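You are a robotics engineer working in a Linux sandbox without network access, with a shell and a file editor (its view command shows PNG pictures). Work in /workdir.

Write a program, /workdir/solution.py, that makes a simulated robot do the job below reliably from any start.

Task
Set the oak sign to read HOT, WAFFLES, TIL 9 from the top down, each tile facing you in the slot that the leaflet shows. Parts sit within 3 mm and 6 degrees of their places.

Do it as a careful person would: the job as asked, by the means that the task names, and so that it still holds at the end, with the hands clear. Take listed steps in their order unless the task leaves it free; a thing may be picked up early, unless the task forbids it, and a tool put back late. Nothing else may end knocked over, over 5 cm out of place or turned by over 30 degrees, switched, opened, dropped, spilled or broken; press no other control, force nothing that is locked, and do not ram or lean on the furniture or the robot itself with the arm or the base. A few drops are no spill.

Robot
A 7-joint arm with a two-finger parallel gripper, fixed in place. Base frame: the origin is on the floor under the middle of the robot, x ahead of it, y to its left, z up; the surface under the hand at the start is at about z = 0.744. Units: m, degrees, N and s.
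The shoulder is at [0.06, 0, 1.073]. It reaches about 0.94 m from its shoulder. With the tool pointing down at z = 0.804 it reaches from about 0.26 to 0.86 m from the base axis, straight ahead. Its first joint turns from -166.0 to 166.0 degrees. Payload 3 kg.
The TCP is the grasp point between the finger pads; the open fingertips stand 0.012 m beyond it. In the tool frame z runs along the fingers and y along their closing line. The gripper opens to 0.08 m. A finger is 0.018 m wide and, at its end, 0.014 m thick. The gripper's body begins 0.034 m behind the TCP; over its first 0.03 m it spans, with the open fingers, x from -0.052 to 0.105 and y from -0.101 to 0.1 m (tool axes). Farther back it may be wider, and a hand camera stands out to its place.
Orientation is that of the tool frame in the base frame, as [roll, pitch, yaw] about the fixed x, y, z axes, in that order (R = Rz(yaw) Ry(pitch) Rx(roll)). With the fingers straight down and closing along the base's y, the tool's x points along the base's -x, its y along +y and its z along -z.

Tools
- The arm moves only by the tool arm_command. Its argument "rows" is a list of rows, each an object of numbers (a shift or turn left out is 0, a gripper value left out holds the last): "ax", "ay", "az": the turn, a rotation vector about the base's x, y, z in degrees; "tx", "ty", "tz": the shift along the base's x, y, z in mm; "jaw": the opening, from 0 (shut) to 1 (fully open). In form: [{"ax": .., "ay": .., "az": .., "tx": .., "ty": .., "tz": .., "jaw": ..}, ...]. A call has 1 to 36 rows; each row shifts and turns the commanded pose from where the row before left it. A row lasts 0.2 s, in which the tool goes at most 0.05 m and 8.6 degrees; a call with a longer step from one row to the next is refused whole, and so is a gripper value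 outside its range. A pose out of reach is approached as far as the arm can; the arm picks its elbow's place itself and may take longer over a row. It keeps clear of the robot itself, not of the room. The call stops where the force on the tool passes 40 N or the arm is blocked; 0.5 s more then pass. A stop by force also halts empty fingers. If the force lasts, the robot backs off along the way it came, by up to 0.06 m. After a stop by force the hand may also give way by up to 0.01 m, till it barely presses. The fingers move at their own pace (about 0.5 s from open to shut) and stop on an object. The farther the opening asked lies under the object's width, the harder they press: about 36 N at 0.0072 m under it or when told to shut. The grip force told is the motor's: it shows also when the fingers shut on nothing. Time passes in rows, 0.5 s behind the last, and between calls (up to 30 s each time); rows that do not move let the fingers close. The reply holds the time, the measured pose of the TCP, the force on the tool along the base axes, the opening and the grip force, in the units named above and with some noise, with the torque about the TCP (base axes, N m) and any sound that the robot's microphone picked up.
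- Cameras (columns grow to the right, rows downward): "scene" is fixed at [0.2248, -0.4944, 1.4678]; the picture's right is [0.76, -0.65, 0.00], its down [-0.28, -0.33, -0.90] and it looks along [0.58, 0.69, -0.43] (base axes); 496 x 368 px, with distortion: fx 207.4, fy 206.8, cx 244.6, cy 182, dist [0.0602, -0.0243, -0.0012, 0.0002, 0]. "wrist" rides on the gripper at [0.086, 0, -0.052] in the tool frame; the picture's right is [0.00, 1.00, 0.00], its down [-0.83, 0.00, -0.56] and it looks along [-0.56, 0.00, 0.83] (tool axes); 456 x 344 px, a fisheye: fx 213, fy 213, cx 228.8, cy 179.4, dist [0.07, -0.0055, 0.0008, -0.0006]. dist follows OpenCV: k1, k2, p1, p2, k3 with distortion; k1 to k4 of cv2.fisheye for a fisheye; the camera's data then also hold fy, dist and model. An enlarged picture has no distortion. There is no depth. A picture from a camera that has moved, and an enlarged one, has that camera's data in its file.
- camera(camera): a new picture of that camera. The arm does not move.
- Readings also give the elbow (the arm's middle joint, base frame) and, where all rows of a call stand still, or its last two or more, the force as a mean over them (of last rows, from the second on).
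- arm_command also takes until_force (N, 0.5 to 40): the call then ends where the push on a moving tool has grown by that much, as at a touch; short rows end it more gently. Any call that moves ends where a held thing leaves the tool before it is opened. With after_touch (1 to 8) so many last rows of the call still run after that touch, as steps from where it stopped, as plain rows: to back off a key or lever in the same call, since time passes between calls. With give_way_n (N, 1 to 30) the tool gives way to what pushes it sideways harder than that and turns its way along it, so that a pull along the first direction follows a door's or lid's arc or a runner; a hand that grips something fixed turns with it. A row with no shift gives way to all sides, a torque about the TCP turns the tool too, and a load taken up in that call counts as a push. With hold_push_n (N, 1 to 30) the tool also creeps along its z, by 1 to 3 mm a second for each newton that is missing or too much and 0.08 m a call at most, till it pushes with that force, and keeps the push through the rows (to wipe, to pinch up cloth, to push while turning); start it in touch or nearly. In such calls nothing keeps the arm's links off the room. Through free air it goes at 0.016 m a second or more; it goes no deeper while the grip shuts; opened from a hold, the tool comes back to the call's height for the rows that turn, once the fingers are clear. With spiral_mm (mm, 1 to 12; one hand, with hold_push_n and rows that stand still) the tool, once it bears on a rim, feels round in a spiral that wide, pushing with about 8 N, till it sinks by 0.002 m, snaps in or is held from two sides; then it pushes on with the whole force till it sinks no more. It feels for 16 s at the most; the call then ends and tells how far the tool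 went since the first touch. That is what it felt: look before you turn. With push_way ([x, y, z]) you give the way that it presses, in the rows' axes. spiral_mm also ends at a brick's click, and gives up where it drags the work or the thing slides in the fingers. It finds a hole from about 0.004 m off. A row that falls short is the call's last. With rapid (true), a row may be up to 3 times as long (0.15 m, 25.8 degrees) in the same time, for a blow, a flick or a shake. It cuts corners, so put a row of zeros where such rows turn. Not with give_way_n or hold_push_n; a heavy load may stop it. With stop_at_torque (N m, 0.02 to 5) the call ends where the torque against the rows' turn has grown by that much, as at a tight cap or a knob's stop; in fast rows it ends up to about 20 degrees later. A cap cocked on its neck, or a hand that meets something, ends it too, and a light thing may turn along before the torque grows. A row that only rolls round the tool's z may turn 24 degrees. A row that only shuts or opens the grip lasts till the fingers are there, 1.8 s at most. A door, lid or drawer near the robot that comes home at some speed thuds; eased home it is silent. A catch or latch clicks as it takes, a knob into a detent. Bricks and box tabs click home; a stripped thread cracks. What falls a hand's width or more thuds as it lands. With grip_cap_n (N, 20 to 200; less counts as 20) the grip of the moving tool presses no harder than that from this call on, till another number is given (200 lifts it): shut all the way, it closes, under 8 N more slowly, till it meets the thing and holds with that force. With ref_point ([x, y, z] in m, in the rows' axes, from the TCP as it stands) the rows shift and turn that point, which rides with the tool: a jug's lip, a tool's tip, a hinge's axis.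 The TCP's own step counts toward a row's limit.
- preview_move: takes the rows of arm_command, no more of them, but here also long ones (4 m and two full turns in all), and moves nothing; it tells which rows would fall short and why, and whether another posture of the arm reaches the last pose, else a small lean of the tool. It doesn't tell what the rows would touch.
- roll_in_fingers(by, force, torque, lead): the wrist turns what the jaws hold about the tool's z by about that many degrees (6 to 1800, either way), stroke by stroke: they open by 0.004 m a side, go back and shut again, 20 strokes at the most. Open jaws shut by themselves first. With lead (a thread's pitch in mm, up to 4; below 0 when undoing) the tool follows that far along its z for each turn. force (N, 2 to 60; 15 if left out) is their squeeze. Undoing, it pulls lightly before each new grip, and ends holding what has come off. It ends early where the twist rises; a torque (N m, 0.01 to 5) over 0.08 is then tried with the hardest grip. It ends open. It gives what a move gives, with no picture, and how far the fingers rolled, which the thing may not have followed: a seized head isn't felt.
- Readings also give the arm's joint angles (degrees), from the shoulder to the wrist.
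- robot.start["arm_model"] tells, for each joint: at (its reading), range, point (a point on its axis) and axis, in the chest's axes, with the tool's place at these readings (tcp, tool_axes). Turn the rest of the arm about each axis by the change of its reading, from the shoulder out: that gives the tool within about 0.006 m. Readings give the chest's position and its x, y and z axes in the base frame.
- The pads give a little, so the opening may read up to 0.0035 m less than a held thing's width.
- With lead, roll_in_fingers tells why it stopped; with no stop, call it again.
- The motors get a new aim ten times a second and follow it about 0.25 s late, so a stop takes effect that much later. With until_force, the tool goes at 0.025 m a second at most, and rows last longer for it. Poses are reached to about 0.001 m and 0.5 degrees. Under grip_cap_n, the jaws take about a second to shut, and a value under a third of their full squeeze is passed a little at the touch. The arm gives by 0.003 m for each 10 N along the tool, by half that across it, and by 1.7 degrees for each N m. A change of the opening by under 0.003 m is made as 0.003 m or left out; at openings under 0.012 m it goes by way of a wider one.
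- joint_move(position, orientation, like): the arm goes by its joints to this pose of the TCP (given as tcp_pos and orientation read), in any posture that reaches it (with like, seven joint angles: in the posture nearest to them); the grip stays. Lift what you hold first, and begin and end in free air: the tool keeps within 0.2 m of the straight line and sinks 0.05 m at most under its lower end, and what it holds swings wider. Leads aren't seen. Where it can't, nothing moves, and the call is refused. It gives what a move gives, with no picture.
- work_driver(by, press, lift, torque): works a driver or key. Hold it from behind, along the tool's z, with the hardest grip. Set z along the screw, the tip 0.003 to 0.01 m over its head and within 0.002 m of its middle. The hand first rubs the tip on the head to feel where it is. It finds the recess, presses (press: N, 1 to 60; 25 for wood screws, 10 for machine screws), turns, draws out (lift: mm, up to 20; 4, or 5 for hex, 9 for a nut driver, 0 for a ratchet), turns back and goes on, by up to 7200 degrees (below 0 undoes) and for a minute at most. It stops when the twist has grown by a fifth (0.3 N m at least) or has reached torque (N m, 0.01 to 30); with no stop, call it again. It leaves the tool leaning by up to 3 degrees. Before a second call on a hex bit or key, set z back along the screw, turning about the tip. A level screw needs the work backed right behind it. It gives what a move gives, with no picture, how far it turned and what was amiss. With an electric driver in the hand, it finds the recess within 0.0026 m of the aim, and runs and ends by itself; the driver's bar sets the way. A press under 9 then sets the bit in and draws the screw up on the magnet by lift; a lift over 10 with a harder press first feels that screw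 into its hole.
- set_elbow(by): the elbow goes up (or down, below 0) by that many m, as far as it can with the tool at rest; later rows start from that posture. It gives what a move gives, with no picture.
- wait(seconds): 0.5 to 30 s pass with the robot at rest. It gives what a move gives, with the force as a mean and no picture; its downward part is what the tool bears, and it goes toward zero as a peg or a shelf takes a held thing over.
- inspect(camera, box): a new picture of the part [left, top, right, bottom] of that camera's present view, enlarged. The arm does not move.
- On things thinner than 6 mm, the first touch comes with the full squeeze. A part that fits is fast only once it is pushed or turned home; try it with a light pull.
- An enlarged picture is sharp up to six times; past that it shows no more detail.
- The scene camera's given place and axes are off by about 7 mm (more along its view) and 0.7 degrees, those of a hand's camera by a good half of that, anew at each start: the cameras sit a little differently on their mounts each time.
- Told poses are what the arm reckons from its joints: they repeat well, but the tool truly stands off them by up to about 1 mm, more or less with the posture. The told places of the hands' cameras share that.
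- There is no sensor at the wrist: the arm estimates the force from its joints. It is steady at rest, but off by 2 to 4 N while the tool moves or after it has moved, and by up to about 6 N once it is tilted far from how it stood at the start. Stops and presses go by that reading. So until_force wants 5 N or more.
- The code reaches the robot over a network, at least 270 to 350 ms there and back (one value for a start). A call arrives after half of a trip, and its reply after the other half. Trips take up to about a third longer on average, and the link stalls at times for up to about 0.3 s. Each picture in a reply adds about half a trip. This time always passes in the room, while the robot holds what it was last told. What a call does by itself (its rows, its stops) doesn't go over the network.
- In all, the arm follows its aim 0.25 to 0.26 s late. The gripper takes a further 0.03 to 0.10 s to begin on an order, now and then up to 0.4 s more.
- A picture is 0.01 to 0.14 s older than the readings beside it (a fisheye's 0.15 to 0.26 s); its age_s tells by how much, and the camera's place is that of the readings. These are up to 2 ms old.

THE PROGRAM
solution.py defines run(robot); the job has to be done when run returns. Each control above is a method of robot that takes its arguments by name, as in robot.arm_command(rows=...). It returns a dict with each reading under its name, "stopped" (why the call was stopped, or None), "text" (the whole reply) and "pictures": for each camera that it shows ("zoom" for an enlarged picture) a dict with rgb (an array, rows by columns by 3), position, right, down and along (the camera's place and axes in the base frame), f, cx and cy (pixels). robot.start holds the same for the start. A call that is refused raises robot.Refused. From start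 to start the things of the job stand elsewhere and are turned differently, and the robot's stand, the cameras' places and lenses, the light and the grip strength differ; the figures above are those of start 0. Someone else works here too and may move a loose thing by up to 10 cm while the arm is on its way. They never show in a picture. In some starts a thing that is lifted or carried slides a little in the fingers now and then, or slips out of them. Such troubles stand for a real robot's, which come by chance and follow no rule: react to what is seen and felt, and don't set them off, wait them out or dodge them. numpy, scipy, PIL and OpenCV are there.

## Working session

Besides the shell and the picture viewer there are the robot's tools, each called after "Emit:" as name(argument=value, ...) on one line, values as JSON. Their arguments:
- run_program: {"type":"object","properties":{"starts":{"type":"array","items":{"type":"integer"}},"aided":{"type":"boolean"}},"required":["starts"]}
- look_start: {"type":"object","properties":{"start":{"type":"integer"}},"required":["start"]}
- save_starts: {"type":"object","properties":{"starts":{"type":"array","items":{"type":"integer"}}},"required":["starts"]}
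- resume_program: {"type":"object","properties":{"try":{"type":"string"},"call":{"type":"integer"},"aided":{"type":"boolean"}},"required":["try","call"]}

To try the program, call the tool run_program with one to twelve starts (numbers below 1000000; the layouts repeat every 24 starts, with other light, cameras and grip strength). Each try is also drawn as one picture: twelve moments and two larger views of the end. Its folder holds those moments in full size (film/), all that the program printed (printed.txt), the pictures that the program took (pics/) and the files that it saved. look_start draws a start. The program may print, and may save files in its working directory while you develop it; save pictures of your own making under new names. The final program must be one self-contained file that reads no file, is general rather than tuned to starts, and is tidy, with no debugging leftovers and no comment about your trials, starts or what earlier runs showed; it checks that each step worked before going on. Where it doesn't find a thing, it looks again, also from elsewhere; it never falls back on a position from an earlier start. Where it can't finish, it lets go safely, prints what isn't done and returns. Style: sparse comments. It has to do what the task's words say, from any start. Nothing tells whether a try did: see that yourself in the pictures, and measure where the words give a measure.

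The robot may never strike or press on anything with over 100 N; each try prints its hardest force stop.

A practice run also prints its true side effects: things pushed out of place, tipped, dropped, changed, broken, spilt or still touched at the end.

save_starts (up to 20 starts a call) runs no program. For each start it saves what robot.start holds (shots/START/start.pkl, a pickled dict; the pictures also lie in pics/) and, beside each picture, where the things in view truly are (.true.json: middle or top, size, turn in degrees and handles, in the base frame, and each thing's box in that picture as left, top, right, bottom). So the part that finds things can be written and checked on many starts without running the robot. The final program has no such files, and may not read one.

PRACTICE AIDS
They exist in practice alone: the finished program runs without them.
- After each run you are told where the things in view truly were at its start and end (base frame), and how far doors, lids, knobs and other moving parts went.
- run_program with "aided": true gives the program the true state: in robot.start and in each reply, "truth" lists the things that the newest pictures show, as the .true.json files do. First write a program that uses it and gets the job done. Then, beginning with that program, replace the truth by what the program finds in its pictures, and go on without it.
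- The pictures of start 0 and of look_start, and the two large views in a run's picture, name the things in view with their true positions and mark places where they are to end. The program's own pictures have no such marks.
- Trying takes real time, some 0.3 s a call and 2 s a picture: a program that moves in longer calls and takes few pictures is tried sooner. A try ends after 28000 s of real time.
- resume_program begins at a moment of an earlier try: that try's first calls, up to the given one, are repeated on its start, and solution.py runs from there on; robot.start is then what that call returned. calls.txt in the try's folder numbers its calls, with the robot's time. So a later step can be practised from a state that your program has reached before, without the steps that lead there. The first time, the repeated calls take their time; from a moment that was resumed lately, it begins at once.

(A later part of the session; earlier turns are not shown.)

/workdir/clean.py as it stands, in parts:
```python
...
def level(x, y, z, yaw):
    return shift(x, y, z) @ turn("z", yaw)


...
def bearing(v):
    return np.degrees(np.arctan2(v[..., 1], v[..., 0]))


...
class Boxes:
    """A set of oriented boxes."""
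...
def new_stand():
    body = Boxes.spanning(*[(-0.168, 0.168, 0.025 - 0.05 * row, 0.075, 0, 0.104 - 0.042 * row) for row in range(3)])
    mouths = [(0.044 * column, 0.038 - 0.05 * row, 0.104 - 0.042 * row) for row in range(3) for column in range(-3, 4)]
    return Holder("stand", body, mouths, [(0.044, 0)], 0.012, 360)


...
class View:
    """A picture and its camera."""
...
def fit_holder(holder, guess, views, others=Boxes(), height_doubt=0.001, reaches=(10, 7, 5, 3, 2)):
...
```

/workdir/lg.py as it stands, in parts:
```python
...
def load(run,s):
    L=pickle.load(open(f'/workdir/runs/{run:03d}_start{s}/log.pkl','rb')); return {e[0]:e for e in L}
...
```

View /workdir/runs/033_start411136/film.png

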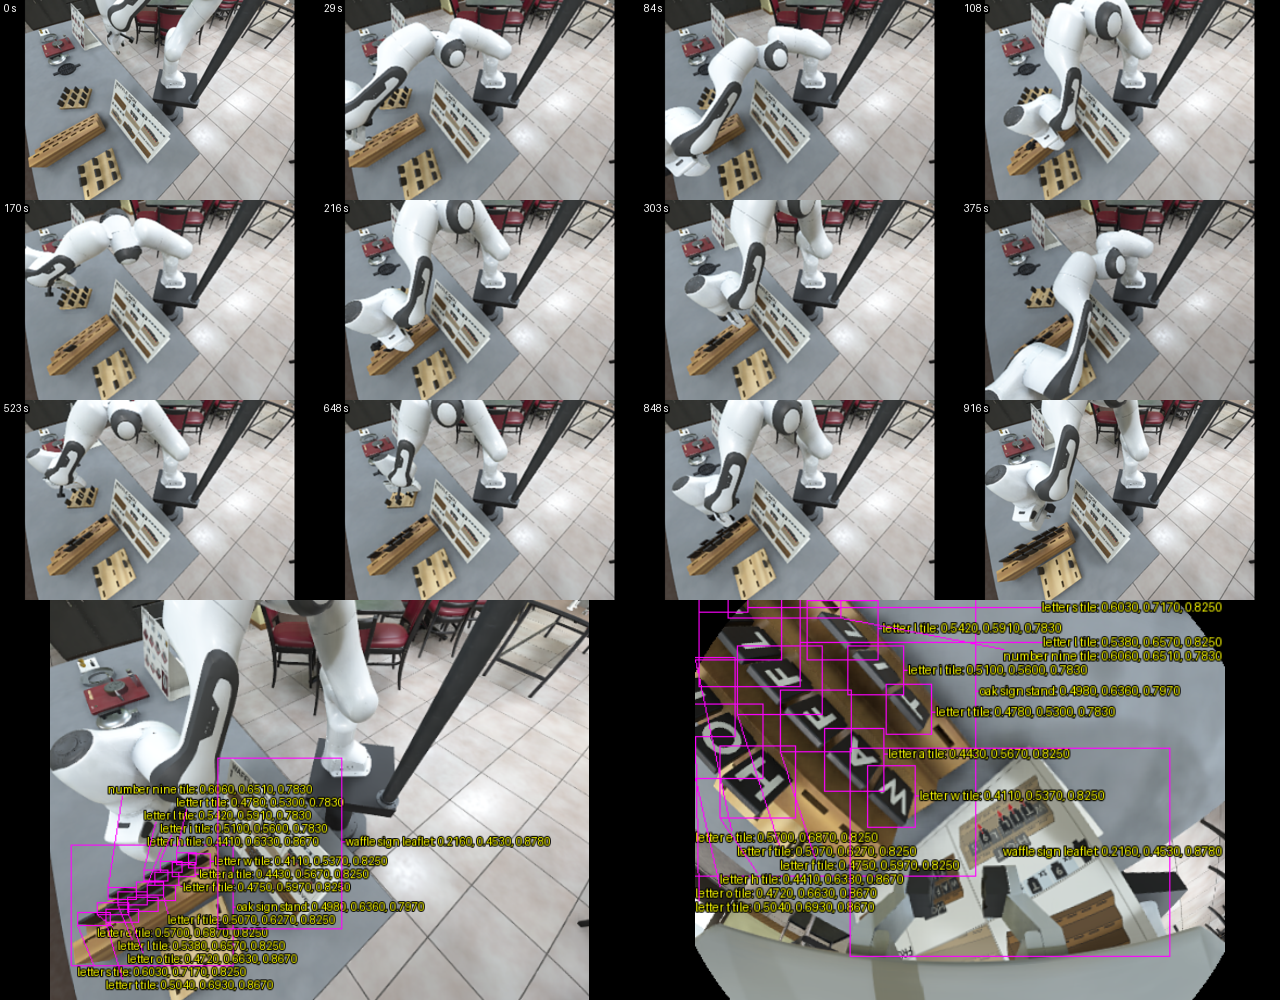

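View /workdir/runs/033_start573354/film.png

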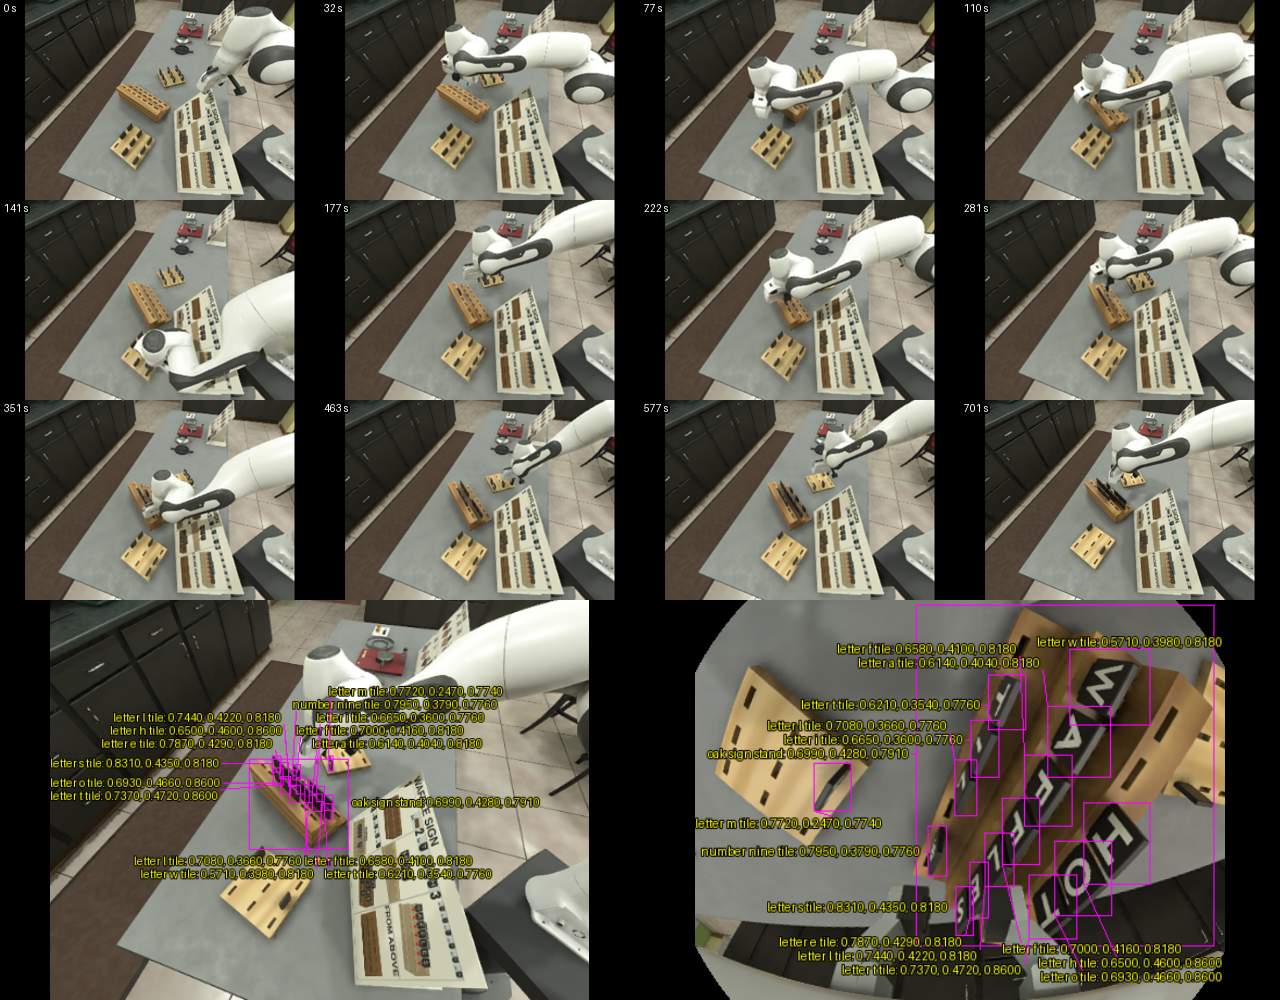

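```bash
cd /workdir && ls runs/033_start411136/film; sed -n 1,60p runs/033_start411136/calls.txt | tr '\n' ';'; echo; ls runs/033_start411136/pics | grep png | head -32 | tr '\n' ' '; python - <<'E'
from PIL import Image
import glob
fs=sorted(glob.glob('/workdir/runs/033_start411136/film/*'))
ims=[Image.open(fs[k]) for k in (0,1,2,4,10,11)]
w,h=ims[0].size; M=Image.new('RGB',(3*w,2*h))
for k,i in enumerate(ims): M.paste(i,(k%3*w,k//3*h))
M.save('/workdir/pics/t37.png'); print(M.size)
E
cat > t37.py <<'E'
from lg import *
import json
d='runs/033_start411136/pics/'; st=new_stand(); table=.745
for f in sorted(glob.glob(d+'*.png'))[2:34]:
    p=json.load(open(f[:-3]+'json')); p['rgb']=np.array(Image.open(f).convert('RGB')); v=View(p)
    best=max((fit_holder(st,g,[v],Boxes(),.004) for g in (level(.586,.588,table,46),level(.498,.636,table,43),level(.498,.636,table,46))),key=lambda r:r[1].share*r[1].count/(r[1].count+50))
    print(f[-14:],best[0][:3,3]*1000,round(bearing(best[0][:3,0])),round(best[1].share,2),best[1].count)
E
python t37.py
```

```text
00_0s.png
01_29s.png
02_84s.png
03_108s.png
04_170s.png
05_216s.png
06_303s.png
07_375s.png
08_523s.png
09_648s.png
10_848s.png
11_916s.png
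1 5.5 s arm_command;2 5.8 s camera;3 10.0 s arm_command;4 10.3 s camera;5 14.1 s arm_command;6 14.4 s camera;7 18.6 s arm_command;8 20.6 s joint_move;9 20.9 s camera;10 29.0 s arm_command;11 29.3 s inspect;12 33.7 s arm_command;13 34.0 s inspect;14 38.4 s arm_command;15 38.7 s inspect;16 50.5 s arm_command;17 52.0 s joint_move;18 52.3 s inspect;19 59.1 s arm_command;20 59.4 s inspect;21 62.2 s arm_command;22 62.5 s inspect;23 68.3 s arm_command;24 69.5 s arm_command;25 69.8 s inspect;26 76.4 s arm_command;27 76.7 s inspect;28 83.6 s arm_command;29 86.4 s arm_command;30 88.2 s joint_move;31 88.5 s inspect;32 91.3 s arm_command;33 91.7 s camera;34 97.3 s arm_command;35 97.6 s inspect;36 98.9 s arm_command;37 101.0 s arm_command;38 102.7 s arm_command;39 106.5 s arm_command;40 108.5 s arm_command;41 110.1 s arm_command;42 112.5 s arm_command;43 112.9 s camera;44 119.6 s arm_command;45 119.9 s inspect;46 121.3 s arm_command;47 123.6 s arm_command;48 124.8 s arm_command;49 129.2 s arm_command;50 130.4 s arm_command;51 132.2 s arm_command;52 134.9 s arm_command;53 135.2 s camera;54 139.0 s arm_command;55 139.3 s inspect;56 140.7 s arm_command;57 142.9 s arm_command;58 144.1 s arm_command;59 145.7 s arm_command;60 150.1 s arm_command;
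000_scene.png 000_wrist.png 003_wrist.png 005_wrist.png 008_wrist.png 012_wrist.png 015_zoom.png 017_zoom.png 020_zoom.png 024_zoom.png 027_zoom.png 029_zoom.png 033_zoom.png 036_zoom.png 041_zoom.png 044_wrist.png 047_zoom.png 057_wrist.png 060_zoom.png 069_wrist.png 072_zoom.png 079_zoom.png 080_zoom.png 087_zoom.png 091_zoom.png 100_wrist.png 103_zoom.png 112_zoom.png 113_zoom.png 120_zoom.png 122_zoom.png 129_zoom.png (1920, 800)
/003_wrist.png [589.68 585.27 731.64] 46 0.96 556
/005_wrist.png [590.41 589.06 731.22] 46 0.96 643
/008_wrist.png [587.08 591.99 730.97] 46 1.0 545
/012_wrist.png [582.91 588.69 731.51] 46 1.0 369
s/015_zoom.png [582.34 588.48 731.54] 46 1.0 423
s/017_zoom.png [586.53 592.27 731.23] 46 1.0 542
s/020_zoom.png [590.44 588.16 731.31] 46 1.0 411
s/024_zoom.png [586. 588. 745.] 46 0.0 0
s/027_zoom.png [569.11 601.29 739.59] 47 0.38 59
s/029_zoom.png [568.05 602.47 739.6 ] 53 0.26 55
s/033_zoom.png [604.89 600.81 732.31] 46 0.98 175
s/036_zoom.png [582.95 586.68 730.99] 46 0.8 317
s/041_zoom.png [500.78 639.16 731.32] 44 1.0 280
/044_wrist.png [500.15 639.92 731.01] 44 0.93 506
s/047_zoom.png [491.77 631.24 731.96] 44 0.47 173
/057_wrist.png [492.36 632.05 744.54] 42 0.13 53
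s/060_zoom.png [586. 588. 745.] 46 0.0 0
/069_wrist.png [488.07 593.02 744.  ] 54 1.0 97
s/072_zoom.png [586. 588. 745.] 46 0.0 0
s/079_zoom.png [498.85 633.24 737.63] 42 0.09 39
s/080_zoom.png [507.68 635.6  736.65] 45 0.07 20
s/087_zoom.png [501.27 644.67 745.94] 52 0.16 84
s/091_zoom.png [586. 588. 745.] 46 0.0 0
/100_wrist.png [586. 588. 745.] 46 0.0 0
s/103_zoom.png [586. 588. 745.] 46 0.0 0
s/112_zoom.png [488.99 635.04 745.17] 46 0.12 37
s/113_zoom.png [496.54 627.95 743.22] 43 0.1 17
s/120_zoom.png [506.5  642.04 744.64] 44 0.15 66
s/122_zoom.png [586. 588. 745.] 46 0.0 0
s/129_zoom.png [591.89 585.32 737.48] 44 0.06 38
s/130_zoom.png [494.27 633.82 750.45] 47 0.05 17
s/137_zoom.png [499.51 638.76 750.23] 53 0.17 89
```

View /workdir/pics/t37.png

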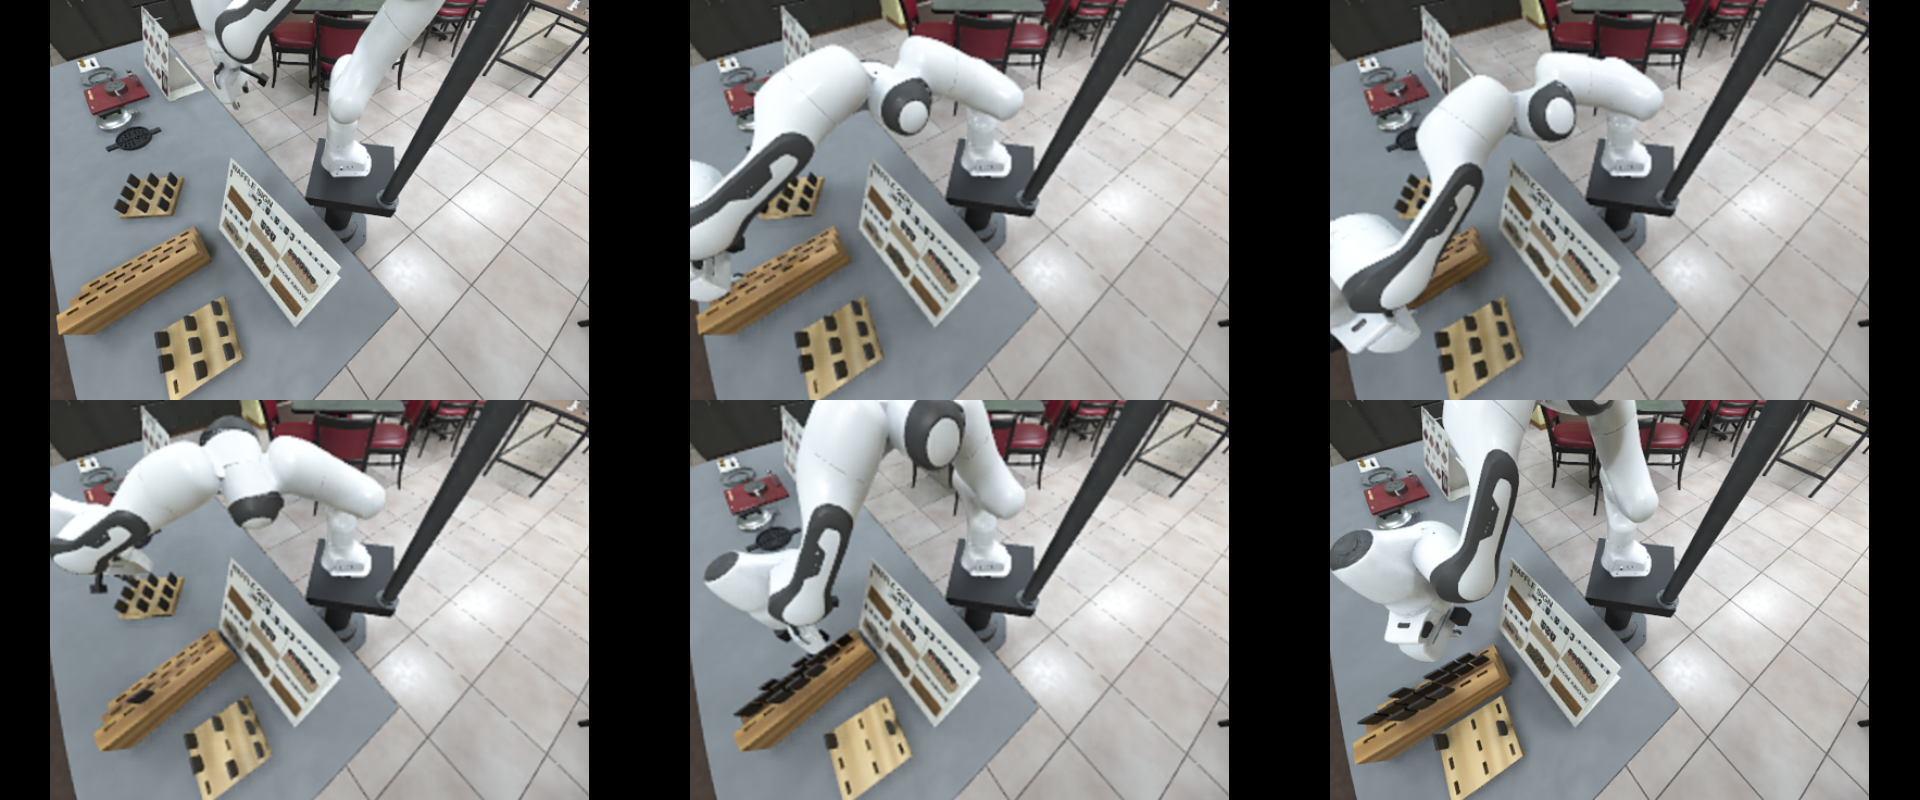

